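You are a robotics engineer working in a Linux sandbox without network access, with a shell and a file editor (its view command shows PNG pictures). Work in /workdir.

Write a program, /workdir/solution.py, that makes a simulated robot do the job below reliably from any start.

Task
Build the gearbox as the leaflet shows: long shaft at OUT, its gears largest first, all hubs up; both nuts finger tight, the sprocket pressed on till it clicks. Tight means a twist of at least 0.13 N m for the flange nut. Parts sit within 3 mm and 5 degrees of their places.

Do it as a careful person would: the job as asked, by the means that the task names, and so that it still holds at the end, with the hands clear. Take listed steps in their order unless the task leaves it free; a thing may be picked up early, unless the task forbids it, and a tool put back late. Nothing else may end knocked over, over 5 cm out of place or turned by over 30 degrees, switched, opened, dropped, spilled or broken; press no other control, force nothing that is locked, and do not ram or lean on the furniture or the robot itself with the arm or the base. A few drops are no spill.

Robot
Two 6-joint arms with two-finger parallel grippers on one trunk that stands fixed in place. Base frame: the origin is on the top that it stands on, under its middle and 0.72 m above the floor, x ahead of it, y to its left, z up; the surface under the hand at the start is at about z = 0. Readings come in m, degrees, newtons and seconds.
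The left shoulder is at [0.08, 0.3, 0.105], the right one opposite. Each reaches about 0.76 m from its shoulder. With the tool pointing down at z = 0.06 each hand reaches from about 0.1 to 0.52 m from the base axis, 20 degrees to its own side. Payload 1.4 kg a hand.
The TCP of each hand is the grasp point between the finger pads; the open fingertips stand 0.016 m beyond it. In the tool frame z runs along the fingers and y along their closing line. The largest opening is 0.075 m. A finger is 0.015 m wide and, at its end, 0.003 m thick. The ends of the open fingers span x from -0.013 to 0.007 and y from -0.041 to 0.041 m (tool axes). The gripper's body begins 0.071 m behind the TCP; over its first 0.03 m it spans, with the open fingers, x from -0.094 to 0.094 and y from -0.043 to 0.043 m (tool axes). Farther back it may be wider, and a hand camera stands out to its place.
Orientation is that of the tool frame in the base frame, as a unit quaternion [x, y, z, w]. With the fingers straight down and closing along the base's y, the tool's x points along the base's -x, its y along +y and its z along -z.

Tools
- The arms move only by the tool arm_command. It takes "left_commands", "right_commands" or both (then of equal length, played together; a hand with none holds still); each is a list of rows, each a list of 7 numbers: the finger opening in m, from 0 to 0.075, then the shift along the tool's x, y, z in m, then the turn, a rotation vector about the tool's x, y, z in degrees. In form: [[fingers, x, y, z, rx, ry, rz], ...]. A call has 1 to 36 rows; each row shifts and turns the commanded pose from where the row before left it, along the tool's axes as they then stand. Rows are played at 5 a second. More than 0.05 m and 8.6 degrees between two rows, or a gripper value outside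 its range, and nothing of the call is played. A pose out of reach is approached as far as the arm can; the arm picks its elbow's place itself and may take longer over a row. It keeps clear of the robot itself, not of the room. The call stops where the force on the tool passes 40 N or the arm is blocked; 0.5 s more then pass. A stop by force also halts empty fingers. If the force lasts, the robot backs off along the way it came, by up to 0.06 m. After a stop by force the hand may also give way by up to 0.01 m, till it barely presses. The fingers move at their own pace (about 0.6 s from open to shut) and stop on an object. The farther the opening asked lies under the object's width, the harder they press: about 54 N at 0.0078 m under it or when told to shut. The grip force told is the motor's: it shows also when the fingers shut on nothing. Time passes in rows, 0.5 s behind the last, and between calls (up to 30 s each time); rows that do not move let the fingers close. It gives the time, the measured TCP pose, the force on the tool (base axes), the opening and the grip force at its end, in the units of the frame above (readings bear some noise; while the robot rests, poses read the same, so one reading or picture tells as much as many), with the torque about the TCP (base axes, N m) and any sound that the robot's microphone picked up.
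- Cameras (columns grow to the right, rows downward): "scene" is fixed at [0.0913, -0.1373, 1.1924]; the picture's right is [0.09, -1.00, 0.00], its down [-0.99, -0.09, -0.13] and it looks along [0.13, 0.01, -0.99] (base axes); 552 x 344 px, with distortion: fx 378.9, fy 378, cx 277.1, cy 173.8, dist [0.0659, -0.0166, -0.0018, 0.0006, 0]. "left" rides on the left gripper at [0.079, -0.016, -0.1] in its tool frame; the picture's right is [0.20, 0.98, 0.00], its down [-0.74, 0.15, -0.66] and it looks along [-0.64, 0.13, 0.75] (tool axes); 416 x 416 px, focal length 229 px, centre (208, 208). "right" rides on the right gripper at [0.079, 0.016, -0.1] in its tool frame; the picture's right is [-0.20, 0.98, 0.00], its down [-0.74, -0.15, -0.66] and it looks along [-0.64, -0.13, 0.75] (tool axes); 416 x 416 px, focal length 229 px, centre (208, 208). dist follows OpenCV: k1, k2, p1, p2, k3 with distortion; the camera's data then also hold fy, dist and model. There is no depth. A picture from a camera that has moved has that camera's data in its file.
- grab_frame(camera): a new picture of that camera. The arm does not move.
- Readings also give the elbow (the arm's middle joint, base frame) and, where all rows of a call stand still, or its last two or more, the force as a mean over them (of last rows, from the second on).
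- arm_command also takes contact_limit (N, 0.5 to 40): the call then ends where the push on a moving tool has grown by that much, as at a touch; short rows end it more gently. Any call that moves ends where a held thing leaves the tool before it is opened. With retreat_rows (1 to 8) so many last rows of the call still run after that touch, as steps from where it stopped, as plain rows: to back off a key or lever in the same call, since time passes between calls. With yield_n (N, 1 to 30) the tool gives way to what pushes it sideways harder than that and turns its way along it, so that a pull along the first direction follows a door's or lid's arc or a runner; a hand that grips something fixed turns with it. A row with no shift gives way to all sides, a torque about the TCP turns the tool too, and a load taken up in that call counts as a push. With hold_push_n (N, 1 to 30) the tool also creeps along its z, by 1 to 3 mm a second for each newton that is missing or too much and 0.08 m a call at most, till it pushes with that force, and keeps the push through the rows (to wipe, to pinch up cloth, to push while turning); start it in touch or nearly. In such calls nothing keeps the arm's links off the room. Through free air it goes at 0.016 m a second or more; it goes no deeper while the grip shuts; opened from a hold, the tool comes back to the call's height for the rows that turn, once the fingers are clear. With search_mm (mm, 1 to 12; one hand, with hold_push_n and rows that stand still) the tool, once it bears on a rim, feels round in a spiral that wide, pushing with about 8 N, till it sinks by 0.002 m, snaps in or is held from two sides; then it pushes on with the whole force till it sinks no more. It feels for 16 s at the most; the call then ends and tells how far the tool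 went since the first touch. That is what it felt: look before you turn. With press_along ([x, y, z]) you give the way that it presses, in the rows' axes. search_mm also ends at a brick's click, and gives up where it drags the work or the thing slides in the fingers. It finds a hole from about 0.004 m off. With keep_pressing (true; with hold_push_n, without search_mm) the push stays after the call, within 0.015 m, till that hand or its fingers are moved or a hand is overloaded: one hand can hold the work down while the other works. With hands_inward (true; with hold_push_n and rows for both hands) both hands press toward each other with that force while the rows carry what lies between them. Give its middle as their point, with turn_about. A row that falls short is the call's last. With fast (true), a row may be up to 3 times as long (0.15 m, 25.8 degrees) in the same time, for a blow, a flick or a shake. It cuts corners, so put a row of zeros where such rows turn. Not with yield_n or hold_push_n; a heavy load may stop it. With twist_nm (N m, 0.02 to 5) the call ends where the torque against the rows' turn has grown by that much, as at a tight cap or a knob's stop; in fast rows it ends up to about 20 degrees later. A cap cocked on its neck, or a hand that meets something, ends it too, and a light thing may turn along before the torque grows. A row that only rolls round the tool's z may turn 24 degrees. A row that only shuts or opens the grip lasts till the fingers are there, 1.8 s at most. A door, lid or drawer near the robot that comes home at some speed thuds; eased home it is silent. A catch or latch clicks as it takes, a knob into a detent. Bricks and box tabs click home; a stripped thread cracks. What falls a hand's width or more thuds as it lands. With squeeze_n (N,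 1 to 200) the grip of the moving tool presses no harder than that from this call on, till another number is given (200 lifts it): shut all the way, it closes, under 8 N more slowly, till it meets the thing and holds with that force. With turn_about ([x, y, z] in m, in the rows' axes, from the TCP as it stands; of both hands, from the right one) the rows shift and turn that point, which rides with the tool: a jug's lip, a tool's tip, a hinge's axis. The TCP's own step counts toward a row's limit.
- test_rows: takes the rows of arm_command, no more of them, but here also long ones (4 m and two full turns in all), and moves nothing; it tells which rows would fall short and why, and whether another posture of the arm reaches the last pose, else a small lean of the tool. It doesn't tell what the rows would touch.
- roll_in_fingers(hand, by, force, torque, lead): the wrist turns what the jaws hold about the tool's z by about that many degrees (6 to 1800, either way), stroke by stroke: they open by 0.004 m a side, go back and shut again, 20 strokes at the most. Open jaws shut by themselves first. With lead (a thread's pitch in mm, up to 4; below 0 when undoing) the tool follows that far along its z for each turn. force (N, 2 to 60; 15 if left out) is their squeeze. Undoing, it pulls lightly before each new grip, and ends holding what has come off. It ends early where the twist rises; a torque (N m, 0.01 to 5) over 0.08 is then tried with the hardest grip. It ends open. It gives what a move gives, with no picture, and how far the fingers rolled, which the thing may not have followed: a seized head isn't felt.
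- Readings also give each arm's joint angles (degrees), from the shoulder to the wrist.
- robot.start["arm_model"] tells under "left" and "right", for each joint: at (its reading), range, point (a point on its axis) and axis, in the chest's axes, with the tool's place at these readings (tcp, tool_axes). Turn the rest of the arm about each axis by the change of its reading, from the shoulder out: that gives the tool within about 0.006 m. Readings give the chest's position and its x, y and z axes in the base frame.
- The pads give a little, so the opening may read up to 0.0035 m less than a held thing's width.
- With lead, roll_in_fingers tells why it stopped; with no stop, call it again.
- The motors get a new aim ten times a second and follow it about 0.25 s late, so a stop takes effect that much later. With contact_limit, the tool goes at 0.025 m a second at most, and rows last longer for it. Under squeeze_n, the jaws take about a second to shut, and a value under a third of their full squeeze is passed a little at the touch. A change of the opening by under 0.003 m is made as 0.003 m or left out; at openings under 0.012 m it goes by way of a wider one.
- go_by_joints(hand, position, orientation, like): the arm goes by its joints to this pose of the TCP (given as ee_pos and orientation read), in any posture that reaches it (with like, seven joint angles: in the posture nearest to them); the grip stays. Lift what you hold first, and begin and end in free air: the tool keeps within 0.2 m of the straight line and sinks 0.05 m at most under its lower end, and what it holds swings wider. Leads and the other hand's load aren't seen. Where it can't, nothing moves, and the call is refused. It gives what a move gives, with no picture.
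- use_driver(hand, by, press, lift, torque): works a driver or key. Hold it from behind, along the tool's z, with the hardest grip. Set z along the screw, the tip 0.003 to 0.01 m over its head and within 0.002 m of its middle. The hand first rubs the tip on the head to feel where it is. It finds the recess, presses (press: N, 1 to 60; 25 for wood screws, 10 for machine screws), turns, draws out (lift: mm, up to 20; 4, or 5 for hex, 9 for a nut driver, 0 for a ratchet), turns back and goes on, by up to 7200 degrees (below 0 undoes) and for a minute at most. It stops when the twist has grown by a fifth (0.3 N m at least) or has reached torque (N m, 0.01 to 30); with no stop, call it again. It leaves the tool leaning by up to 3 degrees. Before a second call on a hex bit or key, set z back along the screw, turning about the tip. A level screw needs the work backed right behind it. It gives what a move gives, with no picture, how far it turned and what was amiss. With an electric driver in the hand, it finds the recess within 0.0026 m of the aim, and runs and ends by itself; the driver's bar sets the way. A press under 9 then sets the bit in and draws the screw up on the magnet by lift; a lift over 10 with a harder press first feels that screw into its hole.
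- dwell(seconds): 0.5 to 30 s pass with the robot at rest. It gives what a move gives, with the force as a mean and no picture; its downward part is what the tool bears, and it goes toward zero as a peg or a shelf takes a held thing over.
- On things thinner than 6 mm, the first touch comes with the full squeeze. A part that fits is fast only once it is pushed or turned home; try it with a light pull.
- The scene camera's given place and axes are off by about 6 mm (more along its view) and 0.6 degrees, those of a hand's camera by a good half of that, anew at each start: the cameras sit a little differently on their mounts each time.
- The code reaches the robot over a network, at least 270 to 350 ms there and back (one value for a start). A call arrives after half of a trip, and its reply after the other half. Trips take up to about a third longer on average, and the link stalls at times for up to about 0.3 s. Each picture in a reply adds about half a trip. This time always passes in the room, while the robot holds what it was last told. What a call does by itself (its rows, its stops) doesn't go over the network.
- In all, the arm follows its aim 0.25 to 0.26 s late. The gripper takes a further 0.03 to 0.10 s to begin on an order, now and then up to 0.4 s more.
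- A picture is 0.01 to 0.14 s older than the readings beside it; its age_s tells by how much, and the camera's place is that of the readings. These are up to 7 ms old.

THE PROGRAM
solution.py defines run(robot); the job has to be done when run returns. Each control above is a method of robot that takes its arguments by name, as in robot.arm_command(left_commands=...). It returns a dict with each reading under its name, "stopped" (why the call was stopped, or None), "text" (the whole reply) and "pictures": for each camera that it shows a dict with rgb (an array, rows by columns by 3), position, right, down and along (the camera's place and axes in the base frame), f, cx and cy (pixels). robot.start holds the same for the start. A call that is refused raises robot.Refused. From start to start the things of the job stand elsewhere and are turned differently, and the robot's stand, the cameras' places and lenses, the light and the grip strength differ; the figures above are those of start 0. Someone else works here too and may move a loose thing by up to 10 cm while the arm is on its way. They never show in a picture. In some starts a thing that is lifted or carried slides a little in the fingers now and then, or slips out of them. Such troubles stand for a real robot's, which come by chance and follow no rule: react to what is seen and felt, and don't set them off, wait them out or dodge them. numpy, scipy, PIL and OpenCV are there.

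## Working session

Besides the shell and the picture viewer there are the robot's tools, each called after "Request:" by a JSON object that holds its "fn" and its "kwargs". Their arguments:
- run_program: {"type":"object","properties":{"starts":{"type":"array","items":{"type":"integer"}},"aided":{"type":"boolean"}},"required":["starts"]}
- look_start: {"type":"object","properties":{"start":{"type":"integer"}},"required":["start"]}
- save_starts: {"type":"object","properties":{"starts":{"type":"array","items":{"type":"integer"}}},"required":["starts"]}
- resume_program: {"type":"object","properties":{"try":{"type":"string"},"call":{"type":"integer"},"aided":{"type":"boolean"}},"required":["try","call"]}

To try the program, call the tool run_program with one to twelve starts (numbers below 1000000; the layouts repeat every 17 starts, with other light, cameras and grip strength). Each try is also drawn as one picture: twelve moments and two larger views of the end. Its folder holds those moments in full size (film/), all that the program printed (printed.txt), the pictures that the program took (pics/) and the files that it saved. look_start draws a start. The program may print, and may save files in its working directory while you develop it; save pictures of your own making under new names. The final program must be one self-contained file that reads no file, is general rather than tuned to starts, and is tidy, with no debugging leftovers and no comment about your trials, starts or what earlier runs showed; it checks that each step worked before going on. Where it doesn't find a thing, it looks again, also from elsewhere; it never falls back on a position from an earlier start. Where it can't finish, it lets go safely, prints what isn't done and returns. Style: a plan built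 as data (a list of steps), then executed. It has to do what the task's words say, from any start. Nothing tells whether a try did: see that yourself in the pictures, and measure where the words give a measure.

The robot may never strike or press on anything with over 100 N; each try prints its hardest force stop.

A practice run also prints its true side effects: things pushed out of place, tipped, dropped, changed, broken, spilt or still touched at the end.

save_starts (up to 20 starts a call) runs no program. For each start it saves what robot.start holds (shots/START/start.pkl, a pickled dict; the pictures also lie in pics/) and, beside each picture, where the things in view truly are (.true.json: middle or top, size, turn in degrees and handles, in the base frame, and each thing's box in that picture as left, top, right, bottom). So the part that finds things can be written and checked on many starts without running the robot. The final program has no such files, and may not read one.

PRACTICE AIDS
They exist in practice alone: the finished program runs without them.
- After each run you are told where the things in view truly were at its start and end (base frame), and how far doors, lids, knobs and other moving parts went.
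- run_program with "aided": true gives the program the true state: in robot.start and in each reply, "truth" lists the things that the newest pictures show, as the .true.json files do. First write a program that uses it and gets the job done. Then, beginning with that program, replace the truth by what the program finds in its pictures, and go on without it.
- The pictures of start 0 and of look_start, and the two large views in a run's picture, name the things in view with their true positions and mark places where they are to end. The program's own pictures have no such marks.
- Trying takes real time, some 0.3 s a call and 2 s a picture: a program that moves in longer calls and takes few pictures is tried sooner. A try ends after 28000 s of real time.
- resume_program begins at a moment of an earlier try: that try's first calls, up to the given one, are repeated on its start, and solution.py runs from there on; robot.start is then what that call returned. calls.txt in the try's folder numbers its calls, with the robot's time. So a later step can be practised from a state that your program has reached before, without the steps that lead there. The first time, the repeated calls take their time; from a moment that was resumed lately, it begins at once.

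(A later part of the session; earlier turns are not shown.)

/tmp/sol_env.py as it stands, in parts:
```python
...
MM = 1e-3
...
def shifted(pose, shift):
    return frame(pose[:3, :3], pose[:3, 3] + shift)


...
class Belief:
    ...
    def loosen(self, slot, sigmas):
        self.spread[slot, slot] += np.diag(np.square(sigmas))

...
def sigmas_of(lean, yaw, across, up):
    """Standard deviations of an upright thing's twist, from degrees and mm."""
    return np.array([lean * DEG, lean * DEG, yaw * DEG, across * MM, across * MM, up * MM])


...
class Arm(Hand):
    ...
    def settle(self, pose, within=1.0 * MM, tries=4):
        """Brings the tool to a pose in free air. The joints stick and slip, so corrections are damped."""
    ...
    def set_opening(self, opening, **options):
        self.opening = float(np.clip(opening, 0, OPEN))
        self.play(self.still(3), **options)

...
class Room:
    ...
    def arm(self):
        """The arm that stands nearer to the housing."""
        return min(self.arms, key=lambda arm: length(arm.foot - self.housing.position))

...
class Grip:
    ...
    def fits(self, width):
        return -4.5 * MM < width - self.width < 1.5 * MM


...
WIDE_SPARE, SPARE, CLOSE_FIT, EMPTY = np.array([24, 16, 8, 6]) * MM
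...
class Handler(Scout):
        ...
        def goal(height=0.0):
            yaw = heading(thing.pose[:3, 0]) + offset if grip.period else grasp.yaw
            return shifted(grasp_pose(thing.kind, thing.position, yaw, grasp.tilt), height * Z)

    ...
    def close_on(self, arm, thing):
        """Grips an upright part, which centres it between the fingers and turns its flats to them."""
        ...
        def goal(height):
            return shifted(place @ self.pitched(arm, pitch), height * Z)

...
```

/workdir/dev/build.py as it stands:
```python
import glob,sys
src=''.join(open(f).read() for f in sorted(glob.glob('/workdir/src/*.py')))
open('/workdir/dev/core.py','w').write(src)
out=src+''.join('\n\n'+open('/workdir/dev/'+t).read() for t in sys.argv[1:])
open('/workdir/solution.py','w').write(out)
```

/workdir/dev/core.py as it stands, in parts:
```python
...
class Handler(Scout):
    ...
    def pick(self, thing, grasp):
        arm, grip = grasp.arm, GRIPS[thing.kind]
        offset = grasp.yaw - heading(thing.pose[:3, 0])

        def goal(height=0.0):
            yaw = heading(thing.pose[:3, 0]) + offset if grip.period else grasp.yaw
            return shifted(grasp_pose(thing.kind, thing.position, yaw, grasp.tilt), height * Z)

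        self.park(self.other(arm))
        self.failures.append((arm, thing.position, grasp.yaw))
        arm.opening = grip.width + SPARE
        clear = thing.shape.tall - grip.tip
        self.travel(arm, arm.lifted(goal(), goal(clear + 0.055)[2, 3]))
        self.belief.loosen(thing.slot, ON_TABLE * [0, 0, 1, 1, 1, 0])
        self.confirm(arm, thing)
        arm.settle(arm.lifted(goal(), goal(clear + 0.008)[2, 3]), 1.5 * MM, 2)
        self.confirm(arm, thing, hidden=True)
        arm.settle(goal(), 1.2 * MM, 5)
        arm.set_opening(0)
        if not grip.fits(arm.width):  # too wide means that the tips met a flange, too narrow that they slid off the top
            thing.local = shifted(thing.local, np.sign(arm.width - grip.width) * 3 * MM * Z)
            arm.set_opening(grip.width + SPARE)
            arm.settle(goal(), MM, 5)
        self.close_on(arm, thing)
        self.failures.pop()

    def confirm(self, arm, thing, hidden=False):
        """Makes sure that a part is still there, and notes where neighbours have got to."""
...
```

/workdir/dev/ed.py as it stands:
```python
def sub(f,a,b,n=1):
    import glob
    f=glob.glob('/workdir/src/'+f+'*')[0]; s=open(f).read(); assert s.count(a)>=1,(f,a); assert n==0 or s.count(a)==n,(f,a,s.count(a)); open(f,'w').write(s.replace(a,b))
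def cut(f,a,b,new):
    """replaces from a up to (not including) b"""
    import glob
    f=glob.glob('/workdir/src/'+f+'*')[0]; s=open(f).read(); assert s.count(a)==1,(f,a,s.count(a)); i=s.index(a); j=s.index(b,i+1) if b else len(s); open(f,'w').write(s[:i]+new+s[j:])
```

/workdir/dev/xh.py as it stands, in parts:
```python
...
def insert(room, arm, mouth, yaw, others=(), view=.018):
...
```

```bash
cd /workdir/dev; cat > /tmp/e.py <<'EOF'
import sys; sys.path.insert(0,'/workdir/dev')
from ed import *
cut('h_','''        if not grip.fits(arm.width):  # too wide''','''        self.failures.pop()

    def confirm''','''        misjudged = not grip.fits(arm.width)
        if misjudged:  # too wide means that the tips met a flange, too narrow that they slid off the top
            thing.local = shifted(thing.local, (4 if arm.width > grip.width else -3) * MM * Z)
            arm.set_opening(grip.width + SPARE)
            arm.settle(goal(), MM, 5)
        self.close_on(arm, thing)
        self.belief.loosen(thing.slot, sigmas_of(0, 0, 0, 2.5 * misjudged))
''')
EOF
python /tmp/e.py; python build.py common.py trace.py x16.py
```

```text
(no output)
```

Request:
{"fn": "run_program", "kwargs": {"starts": [19,22,24,30], "aided": true}}

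```text
start 19: the program ran to its end; ended at 481 s after 205 calls; force stops 0; side effects: none; picture: runs/034_start19/film.png
truly, at the start (base frame, m): ball bearing middle [0.653, 0.41, 0.006], turned 166.0 degrees; short input shaft middle [0.51, 0.388, 0.059], turned -90.0 degrees; ball bearing middle [0.393, 0.5, 0.006], turned -102.0 degrees; long output shaft middle [0.51, 0.332, 0.07], turned -90.0 degrees; small red-hubbed gear middle [0.302, 0.339, 0.01], turned 25.0 degrees; large red-hubbed gear middle [0.23, -0.228, 0.01], turned -56.0 degrees; small yellow-hubbed gear middle [0.295, 0.419, 0.01], turned -38.0 degrees; large yellow-hubbed gear middle [0.255, 0.039, 0.01], turned 88.0 degrees; large blue-hubbed gear middle [0.15, 0.364, 0.01], turned 85.0 degrees; small blue-hubbed gear middle [0.341, -0.287, 0.01], turned 119.0 degrees; large green-hubbed gear middle [0.401, 0.366, 0.01], turned 5.0 degrees; small green-hubbed gear middle [0.481, 0.002, 0.01], turned 148.0 degrees; bearing bridge middle [0.182, 0.148, 0.006], turned 164.0 degrees; flange nut middle [0.494, -0.127, 0.006], turned -40.0 degrees; flange nut middle [0.536, 0.272, 0.006], turned -172.0 degrees; drive sprocket middle [0.378, -0.154, 0.008], turned -127.0 degrees
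truly, at the end (base frame, m): ball bearing middle [0.331, 0.472, 0.006], turned -38.0 degrees; short input shaft middle [0.51, 0.388, 0.059], turned -90.0 degrees; ball bearing middle [0.274, 0.473, 0.006], turned -28.0 degrees; long output shaft middle [0.51, 0.332, 0.07], turned -90.0 degrees; small red-hubbed gear middle [0.141, -0.01, 0.01], turned 32.0 degrees; large red-hubbed gear middle [0.23, -0.228, 0.01], turned -56.0 degrees; small yellow-hubbed gear middle [0.295, 0.419, 0.01], turned -38.0 degrees; large yellow-hubbed gear middle [0.283, -0.101, 0.01], turned 162.0 degrees; large blue-hubbed gear middle [0.15, 0.364, 0.01], turned 85.0 degrees; small blue-hubbed gear middle [0.341, -0.287, 0.01], turned 119.0 degrees; large green-hubbed gear middle [0.401, 0.366, 0.01], turned 5.0 degrees; small green-hubbed gear middle [0.48, 0.005, 0.01], turned 144.0 degrees; bearing bridge middle [0.182, 0.148, 0.006], turned 164.0 degrees; flange nut middle [0.494, -0.127, 0.006], turned -40.0 degrees; flange nut middle [0.536, 0.272, 0.006], turned -172.0 degrees; drive sprocket middle [0.407, -0.092, 0.008], turned -135.0 degrees

start 22: the program ran to its end; ended at 624 s after 249 calls; force stops 0; side effects: none; picture: runs/034_start22/film.png
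truly, at the start (base frame, m): ball bearing middle [0.616, 0.422, 0.006], turned -32.0 degrees; short input shaft middle [0.51, 0.388, 0.059], turned -90.0 degrees; ball bearing middle [0.587, 0.546, 0.006], turned 58.0 degrees; long output shaft middle [0.51, 0.332, 0.07], turned -90.0 degrees; small red-hubbed gear middle [0.264, 0.363, 0.01], turned 123.0 degrees; large red-hubbed gear middle [0.203, -0.234, 0.01], turned -174.0 degrees; small yellow-hubbed gear middle [0.373, 0.446, 0.01], turned -33.0 degrees; large yellow-hubbed gear middle [0.148, -0.082, 0.01], turned 45.0 degrees; large blue-hubbed gear middle [0.242, 0.511, 0.01], turned 158.0 degrees; small blue-hubbed gear middle [0.41, -0.151, 0.01], turned -7.0 degrees; large green-hubbed gear middle [0.254, 0.23, 0.01], turned 64.0 degrees; small green-hubbed gear middle [0.505, -0.063, 0.01], turned -162.0 degrees; bearing bridge middle [0.337, 0.017, 0.006], turned 172.0 degrees; flange nut middle [0.2, 0.151, 0.006], turned -99.0 degrees; flange nut middle [0.426, -0.066, 0.006], turned -51.0 degrees; drive sprocket middle [0.465, -0.235, 0.008], turned -92.0 degrees
truly, at the end (base frame, m): ball bearing middle [0.616, 0.422, 0.006], turned -32.0 degrees; short input shaft middle [0.51, 0.388, 0.059], turned -90.0 degrees; ball bearing middle [0.395, 0.368, 0.006], turned -107.0 degrees; long output shaft middle [0.51, 0.332, 0.07], turned -90.0 degrees; small red-hubbed gear middle [0.264, 0.363, 0.01], turned 123.0 degrees; large red-hubbed gear middle [0.203, -0.234, 0.01], turned -174.0 degrees; small yellow-hubbed gear middle [0.373, 0.446, 0.01], turned -33.0 degrees; large yellow-hubbed gear middle [0.179, -0.108, 0.01], turned -48.0 degrees; large blue-hubbed gear middle [0.357,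 0.498, 0.01], turned 33.0 degrees; small blue-hubbed gear middle [0.413, -0.148, 0.01], turned -8.0 degrees; large green-hubbed gear middle [0.254, 0.23, 0.01], turned 64.0 degrees; small green-hubbed gear middle [0.383, -0.166, 0.015], turned -34.0 degrees; bearing bridge middle [0.284, -0.018, 0.006], turned -104.0 degrees; flange nut middle [0.29, 0.171, 0.009], turned 40.0 degrees; flange nut middle [0.426, -0.066, 0.006], turned -51.0 degrees; drive sprocket middle [0.465, -0.235, 0.008], turned -92.0 degrees

start 24: the program ran to its end; ended at 717 s after 294 calls; force stops 0; side effects: none; picture: runs/034_start24/film.png
truly, at the start (base frame, m): ball bearing middle [0.484, 0.18, 0.006], turned -108.0 degrees; short input shaft middle [0.51, -0.012, 0.059], turned -90.0 degrees; ball bearing middle [0.545, 0.081, 0.006], turned -72.0 degrees; long output shaft middle [0.51, -0.068, 0.07], turned -90.0 degrees; small red-hubbed gear middle [0.308, -0.086, 0.01], turned -6.0 degrees; large red-hubbed gear middle [0.144, -0.56, 0.01], turned -20.0 degrees; small yellow-hubbed gear middle [0.374, 0.067, 0.01], turned 153.0 degrees; large yellow-hubbed gear middle [0.194, -0.413, 0.01], turned 25.0 degrees; large blue-hubbed gear middle [0.148, -0.031, 0.01], turned -141.0 degrees; small blue-hubbed gear middle [0.34, -0.618, 0.01], turned -149.0 degrees; large green-hubbed gear middle [0.417, -0.066, 0.01], turned 162.0 degrees; small green-hubbed gear middle [0.496, -0.323, 0.01], turned -171.0 degrees; bearing bridge middle [0.165, -0.172, 0.006], turned -19.0 degrees; flange nut middle [0.156, -0.28, 0.006], turned -95.0 degrees; flange nut middle [0.289, -0.27, 0.006], turned 119.0 degrees; drive sprocket middle [0.498, -0.565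, 0.008], turned 135.0 degrees
truly, at the end (base frame, m): ball bearing middle [0.484, 0.18, 0.006], turned -108.0 degrees; short input shaft middle [0.51, -0.012, 0.059], turned -90.0 degrees; ball bearing middle [0.544, 0.087, 0.006], turned -69.0 degrees; long output shaft middle [0.51, -0.068, 0.07], turned -90.0 degrees; small red-hubbed gear middle [0.306, -0.028, 0.01], turned 95.0 degrees; large red-hubbed gear middle [0.144, -0.56, 0.01], turned -20.0 degrees; small yellow-hubbed gear middle [0.374, 0.067, 0.01], turned 153.0 degrees; large blue-hubbed gear middle [0.045, -0.159, 0.01], turned -133.0 degrees; small blue-hubbed gear middle [0.375, -0.511, 0.016], turned 19.0 degrees; large green-hubbed gear middle [0.393, -0.469, 0.01], turned 16.0 degrees; small green-hubbed gear middle [0.496, -0.323, 0.01], turned -171.0 degrees; bearing bridge middle [0.176, 0.02, 0.006], turned -76.0 degrees; flange nut middle [0.156, -0.28, 0.006], turned -95.0 degrees; flange nut middle [0.289, -0.27, 0.006], turned 119.0 degrees; drive sprocket middle [0.498, -0.565, 0.008], turned 135.0 degrees
truly, parts that move: white mailer right inner wall turns from 90 (shut) to 0 (open) degrees: 0 at the start, 0 to 0 on the way, 0 at the end

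start 30: the program ran to its end; ended at 1497 s after 439 calls; force stops 0; side effects: none; picture: runs/034_start30/film.png
truly, at the start (base frame, m): ball bearing middle [0.34, 0.162, 0.006], turned -58.0 degrees; short input shaft middle [0.298, 0.069, 0.059], turned -45.0 degrees; ball bearing middle [0.111, 0.141, 0.006], turned -146.0 degrees; long output shaft middle [0.338, 0.03, 0.07], turned -45.0 degrees; small red-hubbed gear middle [0.178, -0.178, 0.01], turned 73.0 degrees; large red-hubbed gear middle [0.477, -0.555, 0.01], turned 172.0 degrees; small yellow-hubbed gear middle [0.142, 0.032, 0.01], turned 110.0 degrees; large yellow-hubbed gear middle [0.417, -0.458, 0.01], turned 87.0 degrees; large blue-hubbed gear middle [0.109, -0.076, 0.01], turned -76.0 degrees; small blue-hubbed gear middle [0.645, -0.394, 0.01], turned -56.0 degrees; large green-hubbed gear middle [0.274, -0.022, 0.01], turned -39.0 degrees; small green-hubbed gear middle [0.556, -0.35, 0.01], turned -29.0 degrees; bearing bridge middle [0.323, -0.283, 0.006], turned 137.0 degrees; flange nut middle [0.62, -0.187, 0.006], turned 151.0 degrees; drive sprocket middle [0.536, -0.208, 0.008], turned -71.0 degrees; leaflet middle [0.599, 0.028, 0.133], turned -46.0 degrees
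truly, at the end (base frame, m): ball bearing middle [0.332, 0.27, 0.006], turned 115.0 degrees; short input shaft middle [0.298, 0.069, 0.059], turned -45.0 degrees; ball bearing middle [0.111, 0.144, 0.006], turned -150.0 degrees; long output shaft middle [0.338, 0.03, 0.07], turned -45.0 degrees; small red-hubbed gear middle [0.069, 0.024, 0.01], turned 104.0 degrees; large red-hubbed gear middle [0.494, -0.554, 0.01], turned 169.0 degrees; small yellow-hubbed gear middle [0.141, 0.037, 0.01], turned 113.0 degrees; large yellow-hubbed gear middle [0.663, -0.361, 0.02], turned -123.0 degrees; large blue-hubbed gear middle [0.289, -0.399, 0.01], turned 157.0 degrees; small blue-hubbed gear middle [0.645, -0.394, 0.01], turned -56.0 degrees; large green-hubbed gear middle [0.184, 0.062, 0.01], turned 49.0 degrees; small green-hubbed gear middle [0.556, -0.35, 0.01], turned -29.0 degrees; bearing bridge middle [0.323, -0.284, 0.006], turned 137.0 degrees; flange nut middle [0.247, -0.288, 0.006], turned 68.0 degrees; flange nut middle [0.62, -0.187, 0.006], turned 151.0 degrees; drive sprocket middle [0.536, -0.208, 0.008], turned -71.0 degrees
```

```bash
cd /workdir; for s in 19 22 24 30; do echo "## $s"; grep -E "DROP|RESULT|inspect|pick_fallen|put_down|PRINT|~~|CRASH" runs/034_start$s/log.txt | cut -c1-175; done
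```

```text
## 19
DROP bearing 90 [300. 500.  60.] true [331. 472.] z[ 0. 11.] tilt 0 yaw -38.0
  69 inspect bearing at [312.3 485.8  53.3] -> True fallen False lean 0 [328.  471.9   5.6] true [331. 472.] z[ 0. 11.] tilt 0 yaw -38.0
RESULT bearing True calls 12 [328.  471.9   0.1] true [331. 472.] z[ 0. 11.] tilt 0 yaw -38.0
   ~~ 87 {'heard': 'thud'} None [160.7  19.7 141.3] [-0.4  0.6  1.9] [-112.2   58. ]
DROP small red gear 126 [160.  20. 140.] true [136.  -6.] z[ 0. 19.] tilt 0 yaw 32.0
  97 inspect small red gear at [148.8  -2.8 150.6] -> True fallen False lean 0 [129.6  -9.    9.5] true [136.  -6.] z[ 0. 19.] tilt 0 yaw 32.0
RESULT small red gear True calls 12 [129.6  -9.   -0. ] true [136.  -6.] z[ 0. 19.] tilt 0 yaw 32.0
NODROP small yellow gear
NODROP small blue gear
   ~~ 111 {'heard': 'thud', 'stopped in row 7 (left hand)': 'the held thing left the tool; the commanded pose is now the measured one'} stopped in row 7 (left hand): the held 
PRINT inject the left arm was stopped: stopped in row 7 (left hand): the held thing left the tool; the commanded pose is now the measured one
  118 inspect small green gear at [474.3 -16.8 118.8] -> True fallen False lean 0 [476.    2.4   9.5] true [480.   5.] z[ 0. 19.] tilt 0 yaw 144.0
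RESULT small green gear True calls 12 [476.    2.4   0. ] true [480.   5.] z[ 0. 19.] tilt 0 yaw 144.0
NODROP large red gear
PRINT inject the sprocket is not where it was
RESULT sprocket True calls 10 [403.6 -93.8   0. ] true [407. -92.] z[ 0. 15.] tilt 0 yaw -135.0
NODROP nut
PRINT inject the nut is not where it was
  151 inspect nut at [ 488.8 -127.7   -0. ] -> True fallen False lean 0 [ 490.9 -129.5    6. ] true [ 494. -127.] z[ 0. 12.] tilt 0 yaw -40.0
RESULT nut True calls 13 [ 490.9 -129.5    0. ] true [ 494. -127.] z[ 0. 12.] tilt 0 yaw -40.0
NODROP bridge
   ~~ 169 {'stopped in row 23 (left hand)': 'the held thing left the tool; the commanded pose is now the measured one'} stopped in row 23 (left hand): the held thing left the 
PRINT inject the left arm was stopped: stopped in row 23 (left hand): the held thing left the tool; the commanded pose is now the measured one
  176 inspect large yellow gear at [232.1 -48.2 151.7] -> True fallen False lean 0 [ 274.8 -104.9    9.5] true [ 283. -101.] z[ 0. 19.] tilt 0 yaw 162.0
RESULT large yellow gear True calls 12 [ 274.8 -104.9    0. ] true [ 283. -101.] z[ 0. 19.] tilt 0 yaw 162.0
NODROP large green gear
DROP bearing 90 [240. 500.  60.] true [274. 473.] z[ 0. 11.] tilt 0 yaw -28.0
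  200 inspect bearing at [255.4 484.9  51.9] -> True fallen False lean 0 [268.9 472.2   5.5] true [274. 473.] z[ 0. 11.] tilt 0 yaw -28.0
RESULT bearing True calls 12 [268.9 472.2   0. ] true [274. 473.] z[ 0. 11.] tilt 0 yaw -28.0
## 22
DROP large blue gear 118 [260. 500. 120.] true [357. 498.] z[ 0. 19.] tilt 0 yaw 33.0
  82 inspect large blue gear at [287.8 498.1 133.4] -> True fallen False lean 0 [365.2 497.2   9.5] true [357. 498.] z[ 0. 19.] tilt 0 yaw 33.0
RESULT large blue gear True calls 13 [365.2 497.2   0. ] true [357. 498.] z[ 0. 19.] tilt 0 yaw 33.0
DROP bearing 90 [400. 360.  60.] true [395. 368.] z[ 0. 11.] tilt 180 yaw -107.0
  109 inspect bearing at [405.5 338.6  51.9] -> True fallen False lean 0 [401.6 365.1   5.5] true [395. 368.] z[ 0. 11.] tilt 180 yaw -107.0
RESULT bearing True calls 12 [401.6 365.1  -0. ] true [395. 368.] z[ 0. 11.] tilt 180 yaw -107.0
NODROP small red gear
PRINT inject the nut is not where it was
  127 inspect nut at [432.3 -68.5  -0.2] -> True fallen False lean 0 [432.  -68.4   6. ] true [426. -66.] z[ 0. 12.] tilt 0 yaw -51.0
RESULT nut True calls 12 [432.  -68.4  -0. ] true [426. -66.] z[ 0. 12.] tilt 0 yaw -51.0
DROP large yellow gear 116 [160. -40. 120.] true [ 179. -108.] z[ 0. 19.] tilt 0 yaw -48.0
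  156 inspect large yellow gear at [169.1 -72.  146.1] -> True fallen False lean 0 [ 185.7 -113.5    9.5] true [ 179. -108.] z[ 0. 19.] tilt 0 yaw -48.0
RESULT large yellow gear True calls 13 [ 185.7 -113.5    0. ] true [ 179. -108.] z[ 0. 19.] tilt 0 yaw -48.0
NODROP small blue gear
NODROP large green gear
   ~~ 174 {'heard': 'thud'} None [278.8 -19.7 196.2] [-1.1 -0.9 -0.3] [139.2 -23. ]
DROP bridge 139 [280. -20. 190.] true [284. -18.] z[ 0. 12.] tilt 0 yaw -104.0
  184 inspect bridge at [284.4  -4.9 210.9] -> True fallen False lean 0 [288.8 -19.5   6.3] true [284. -18.] z[ 0. 12.] tilt 0 yaw -104.0
RESULT bridge True calls 12 [288.9 -19.5   0.3] true [284. -18.] z[ 0. 12.] tilt 0 yaw -104.0
NODROP sprocket
NODROP small yellow gear
NODROP large red gear
   ~~ 203 {'heard': 'thud'} None [ 361.6 -220.9  120.5] [ 0.   0.6 -0.9] [ -18.1 -138.3]
DROP small green gear 120 [ 360. -220.  120.] true [ 383. -166.] z[-2. 33.] tilt 19 yaw -34.0
  215 inspect small green gear at [ 375.1 -197.5  128.4] -> True fallen False lean 0 [ 386.2 -171.     9.5] true [ 383. -166.] z[-2. 33.] tilt 19 yaw -34.0
RESULT small green gear True calls 14 [ 386.2 -171.    -0. ] true [ 383. -166.] z[-2. 33.] tilt 19 yaw -34.0
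   ~~ 232 {'heard': 'thud'} None [220.1 121.3 117.9] [ 1.2  0.9 -0.5] [-136.   -31.6]
DROP nut 116 [220. 120. 120.] true [290. 171.] z[-6. 23.] tilt 101 yaw 40.0
  244 inspect nut at [241.9 118.1 122.3] -> True fallen False lean 0 [294.9 168.5   6. ] true [290. 171.] z[-6. 23.] tilt 101 yaw 40.0
RESULT nut True calls 14 [294.9 168.5   0. ] true [290. 171.] z[-6. 23.] tilt 101 yaw 40.0
## 24
   ~~ 73 {'heard': 'thud'} None [160.2 -40.2 145.3] [ 0.5 -0.4 -2.2] [-122.9  -73.5]
DROP large blue gear 127 [160. -40. 140.] true [  44. -158.] z[-3. 24.] tilt 175 yaw -121.0
  88 inspect large blue gear at [148.1 -62.  158.3] -> True fallen True lean 180 [  56.4 -158.5    9.6] true [  44. -158.] z[-3. 24.] tilt 175 yaw -121.0
   ~~ 92 {'left hand out of reach, approached as fa': "row 3 (row 3: the arm would meet the robot's body; short by 0.006 m and 0.0 degrees)"} left hand out of reach, approache
   !! 92 pick_fallen the left arm was stopped: left hand out of reach, approached as far as the arm can
PRINT the left arm was stopped: left hand out of reach, approached as far as the arm can
   ~~ 103 {'left hand out of reach, approached as fa': "row 1 (row 1: the arm would meet the robot's body; short by 0.009 m and 0.0 degrees)"} left hand out of reach, approach
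   !! 103 pick_fallen the left arm was stopped: left hand out of reach, approached as far as the arm can
PRINT the left arm was stopped: left hand out of reach, approached as far as the arm can
   ~~ 115 {'left hand out of reach, approached as fa': "row 1 (row 1: the arm would meet the robot's body; short by 0.009 m and 0.0 degrees)"} left hand out of reach, approach
   !! 115 pick_fallen the left arm was stopped: left hand out of reach, approached as far as the arm can
PRINT the left arm was stopped: left hand out of reach, approached as far as the arm can
   ~~ 127 {'left hand out of reach, approached as fa': "row 1 (row 1: the arm would meet the robot's body; short by 0.009 m and 0.0 degrees)"} left hand out of reach, approach
   !! 127 pick_fallen the left arm was stopped: left hand out of reach, approached as far as the arm can
PRINT the left arm was stopped: left hand out of reach, approached as far as the arm can
   !! 132 pick_fallen no free way for the left arm
PRINT no free way for the left arm
RESULT large blue gear False calls 62 [  53.6 -166.    18.9] true [  44. -158.] z[-3. 24.] tilt 175 yaw -121.0
NODROP small yellow gear
DROP bridge 119 [200.  20. 120.] true [176.  20.] z[ 0. 12.] tilt 180 yaw -76.0
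  162 inspect bridge at [193.8  37.  128.8] -> True fallen False lean 0 [185.2  22.1   6.2] true [176.  20.] z[ 0. 12.] tilt 180 yaw -76.0
RESULT bridge True calls 13 [185.2  22.1   0.2] true [176.  20.] z[ 0. 12.] tilt 180 yaw -76.0
   ~~ 180 {'heard': 'thud'} None [281.7  22.  194.2] [ 0.  -0.1 -0.8] [-151.8    3. ]
DROP small red gear 138 [280.  20. 190.] true [306. -28.] z[ 0. 19.] tilt 0 yaw 95.0
  190 inspect small red gear at [301.6   9.7 209.5] -> True fallen False lean 0 [316.  -22.5   9.5] true [306. -28.] z[ 0. 19.] tilt 0 yaw 95.0
RESULT small red gear True calls 12 [316.  -22.5   0. ] true [306. -28.] z[ 0. 19.] tilt 0 yaw 95.0
   ~~ 206 {'stopped in row 6 (left hand)': 'the held thing left the tool; the commanded pose is now the measured one'} stopped in row 6 (left hand): the held thing left the to
PRINT inject the left arm was stopped: stopped in row 6 (left hand): the held thing left the tool; the commanded pose is now the measured one
  213 inspect bearing at [531.4 104.6  84.5] -> True fallen False lean 0 [549.7 100.1   5.5] true [544.  87.] z[ 0. 11.] tilt 0 yaw -69.0
RESULT bearing True calls 12 [549.7 100.1   0. ] true [544.  87.] z[ 0. 11.] tilt 0 yaw -69.0
PRINT inject the sprocket is not where it was
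  229 inspect sprocket at [ 523.8 -556.5    0. ] -> True fallen False lean 0 [ 524.1 -555.1    7.5] true [ 498. -565.] z[ 0. 15.] tilt 0 yaw 135.0
RESULT sprocket True calls 13 [ 524.1 -555.1   -0. ] true [ 498. -565.] z[ 0. 15.] tilt 0 yaw 135.0
DROP large green gear 138 [ 380. -460.  190.] true [ 393. -470.] z[ 0. 19.] tilt 0 yaw 16.0
  262 inspect large green gear at [ 402.7 -463.4  225.2] -> True fallen False lean 0 [ 415.4 -461.7    9.5] true [ 393. -470.] z[ 0. 19.] tilt 0 yaw 16.0
RESULT large green gear True calls 12 [ 415.4 -461.7    0. ] true [ 393. -470.] z[ 0. 19.] tilt 0 yaw 16.0
NODROP large red gear
NODROP small green gear
NODROP nut
   ~~ 279 {'heard': 'thud'} None [ 319.9 -500.4  119.4] [ 0.1  0.1 -0.2] [-143.1  -48.8]
DROP small blue gear 125 [ 320. -500.  120.] true [ 375. -511.] z[-3. 35.] tilt 17 yaw 19.0
  289 inspect small blue gear at [ 346.2 -497.5  131.5] -> True fallen False lean 0 [ 399.8 -506.1    9.5] true [ 375. -511.] z[-3. 35.] tilt 17 yaw 19.0
RESULT small blue gear True calls 12 [ 399.8 -506.1    0. ] true [ 375. -511.] z[-3. 35.] tilt 17 yaw 19.0
## 30
DROP bearing 90 [320. 280.  60.] true [332. 270.] z[ 0. 11.] tilt 180 yaw 115.0
  64 inspect bearing at [319.7 299.9  51. ] -> True fallen False lean 0 [323.3 268.5   5.5] true [332. 270.] z[ 0. 11.] tilt 180 yaw 115.0
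RESULT bearing True calls 12 [323.3 268.5   0. ] true [332. 270.] z[ 0. 11.] tilt 180 yaw 115.0
NODROP small blue gear
   ~~ 81 {'heard': 'thud'} None [ 378.9 -458.   145.3] [-0.1  0.8  0. ] [-101.  -106.1]
DROP large yellow gear 129 [ 380. -460.  140.] true [ 663. -361.] z[-1. 41.] tilt 21 yaw -123.0
  96 inspect large yellow gear at [ 402.  -450.8  159.2] -> True fallen True lean 174 [ 460.9 -545.6   17. ] true [ 663. -361.] z[-1. 41.] tilt 21 yaw -123.0
   !! 103 pick_fallen the fingers did not close on the large yellow gear as they should
PRINT the fingers did not close on the large yellow gear as they should
  115 inspect large yellow gear at [ 457.7 -547.9   15.9] -> True fallen True lean 121 [ 463.9 -555.2   28.7] true [ 663. -361.] z[-1. 41.] tilt 21 yaw -123.0
   !! 121 pick_fallen the large yellow gear is not where it was
PRINT the large yellow gear is not where it was
  132 inspect large yellow gear at [ 460.7 -556.5   32.8] -> True fallen True lean 168 [ 467.3 -554.    15.7] true [ 663. -361.] z[-1. 41.] tilt 21 yaw -123.0
   ~~ 141 {'stopped in row 3 (right hand)': 'the held thing left the tool; the commanded pose is now the measured one'} stopped in row 3 (right hand): the held thing left the 
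   !! 141 pick_fallen the fingers did not close on the large yellow gear as they should
PRINT the fingers did not close on the large yellow gear as they should
  153 inspect large yellow gear at [ 462.9 -557.3   14.9] -> False fallen True lean 175 [ 462.1 -557.5    5.6] true [ 663. -361.] z[-1. 41.] tilt 21 yaw -123.0
RESULT large yellow gear True calls 81 [ 660.6 -358.6    0. ] true [ 663. -361.] z[-1. 41.] tilt 21 yaw -123.0
   ~~ 173 {'stopped in row 5 (left hand)': 'the held thing left the tool; the commanded pose is now the measured one'} stopped in row 5 (left hand): the held thing left the to
PRINT inject the left arm was stopped: stopped in row 5 (left hand): the held thing left the tool; the commanded pose is now the measured one
  180 inspect small yellow gear at [133.   22.4  94. ] -> True fallen False lean 0 [131.3  37.4   9.5] true [141.  37.] z[ 0. 19.] tilt 0 yaw 114.0
RESULT small yellow gear True calls 12 [131.3  37.4   0. ] true [141.  37.] z[ 0. 19.] tilt 0 yaw 114.0
PRINT inject the sprocket is not where it was
  196 inspect sprocket at [ 527.8 -205.7   -0.2] -> True fallen False lean 0 [ 527.1 -206.8    7.5] true [ 536. -208.] z[ 0. 15.] tilt 0 yaw -71.0
RESULT sprocket True calls 13 [ 527.1 -206.8    0. ] true [ 536. -208.] z[ 0. 15.] tilt 0 yaw -71.0
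NODROP large green gear
   ~~ 211 {'heard': 'thud'} None [198.6 -99.8 120.5] [0.7 0.  0.1] [118.5 -20.8]
DROP small red gear 119 [ 200. -100.  120.] true [69. 24.] z[ 0. 19.] tilt 0 yaw 104.0
  225 inspect small red gear at [193.2 -73.3 128.8] -> True fallen False lean 0 [55.9 24.3  9.5] true [69. 24.] z[ 0. 19.] tilt 0 yaw 104.0
RESULT small red gear True calls 16 [55.9 24.3 -0. ] true [69. 24.] z[ 0. 19.] tilt 0 yaw 104.0
   ~~ 244 {'heard': 'thud'} None [140.1 -59.8 203.4] [-0.3  0.  -1.1] [ -60.4 -137.8]
DROP large blue gear 137 [140. -60. 190.] true [ 290. -274.] z[12. 31.] tilt 0 yaw -148.0
  258 inspect large blue gear at [145.1 -80.6 227.2] -> False fallen True lean 142 [143.8 -74.9 219.7] true [ 290. -274.] z[12. 31.] tilt 0 yaw -148.0
  273 inspect large blue gear at [357.3 -54.8  27.8] -> False fallen True lean 142 [143.8 -74.9 219.7] true [ 290. -274.] z[12. 31.] tilt 0 yaw -148.0
  281 inspect large blue gear at [106.1  15.4  23.2] -> False fallen True lean 142 [143.8 -74.9 219.7] true [ 290. -274.] z[12. 31.] tilt 0 yaw -148.0
  306 inspect large blue gear at [236.9  28.9  27.8] -> True fallen True lean 180 [259.5 -16.3   9.6] true [ 290. -274.] z[12. 31.] tilt 0 yaw -148.0
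  315 pick_fallen left large blue gear w 64.8 lean 177 alpha -137 at [254.4 -17.    6.5] true [ 290. -274.] z[12. 31.] tilt 0 yaw -148.0
  322 put_down [200. 100.   0.] yaw 60 pitch -84 tilt 52
  329 inspect large blue gear at [199.8  96.5   0. ] -> False fallen False lean 0 [199.8  96.5   9.5] true [ 290. -274.] z[12. 31.] tilt 0 yaw -148.0
  352 inspect large blue gear at [267.3 103.7  27.8] -> True fallen True lean 90 [202.1 101.1  31.3] true [ 290. -274.] z[12. 31.] tilt 0 yaw -148.0
   !! 354 pick_fallen the large blue gear is not where it was
PRINT the large blue gear is not where it was
  366 inspect large blue gear at [197.5  92.8  31.3] -> False fallen True lean 90 [202.1 101.1  31.3] true [ 290. -274.] z[12. 31.] tilt 0 yaw -148.0
  396 inspect large blue gear at [ 347.8 -255.3   30.6] -> True fallen True lean 7 [ 281.4 -274.8   20. ] true [ 290. -274.] z[12. 31.] tilt 0 yaw -148.0
  404 pick_fallen right large blue gear w 25.2 lean 1 alpha 6 at [ 281.6 -274.4   21.6] true [ 290. -274.] z[12. 31.] tilt 0 yaw -148.0
  410 put_down [ 280. -400.    0.] yaw -30 pitch 0 tilt 8
RESULT large blue gear True calls 170 [ 280.3 -399.6    0. ] true [ 289. -399.] z[ 0. 19.] tilt 0 yaw 157.0
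   ~~ 427 {'stopped in row 6 (left hand)': 'the held thing left the tool; the commanded pose is now the measured one'} stopped in row 6 (left hand): the held thing left the to
PRINT inject the left arm was stopped: stopped in row 6 (left hand): the held thing left the tool; the commanded pose is now the measured one
  434 inspect bearing at [101.5 145.9 100.4] -> True fallen False lean 0 [100.6 145.4   5.5] true [111. 144.] z[ 0. 11.] tilt 0 yaw -150.0
RESULT bearing True calls 12 [100.6 145.4   0. ] true [111. 144.] z[ 0. 11.] tilt 0 yaw -150.0
```

```bash
cd /workdir && ls && wc -l src/*.py && cat dev/build.py
```

```text
dev
pics
runs
shots
solution.py
src
start0
v
   191 src/a_geometry.py
   311 src/b_shapes.py
   384 src/c_vision.py
   171 src/d_belief.py
   151 src/e_arm.py
   203 src/f_room.py
   291 src/g_search.py
   385 src/h_handling.py
    75 src/h_rescue.py
   321 src/i_assembly.py
   120 src/j_plan.py
  2603 total
import glob,sys
src=''.join(open(f).read() for f in sorted(glob.glob('/workdir/src/*.py')))
open('/workdir/dev/core.py','w').write(src)
out=src+''.join('\n\n'+open('/workdir/dev/'+t).read() for t in sys.argv[1:])
open('/workdir/solution.py','w').write(out)
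```

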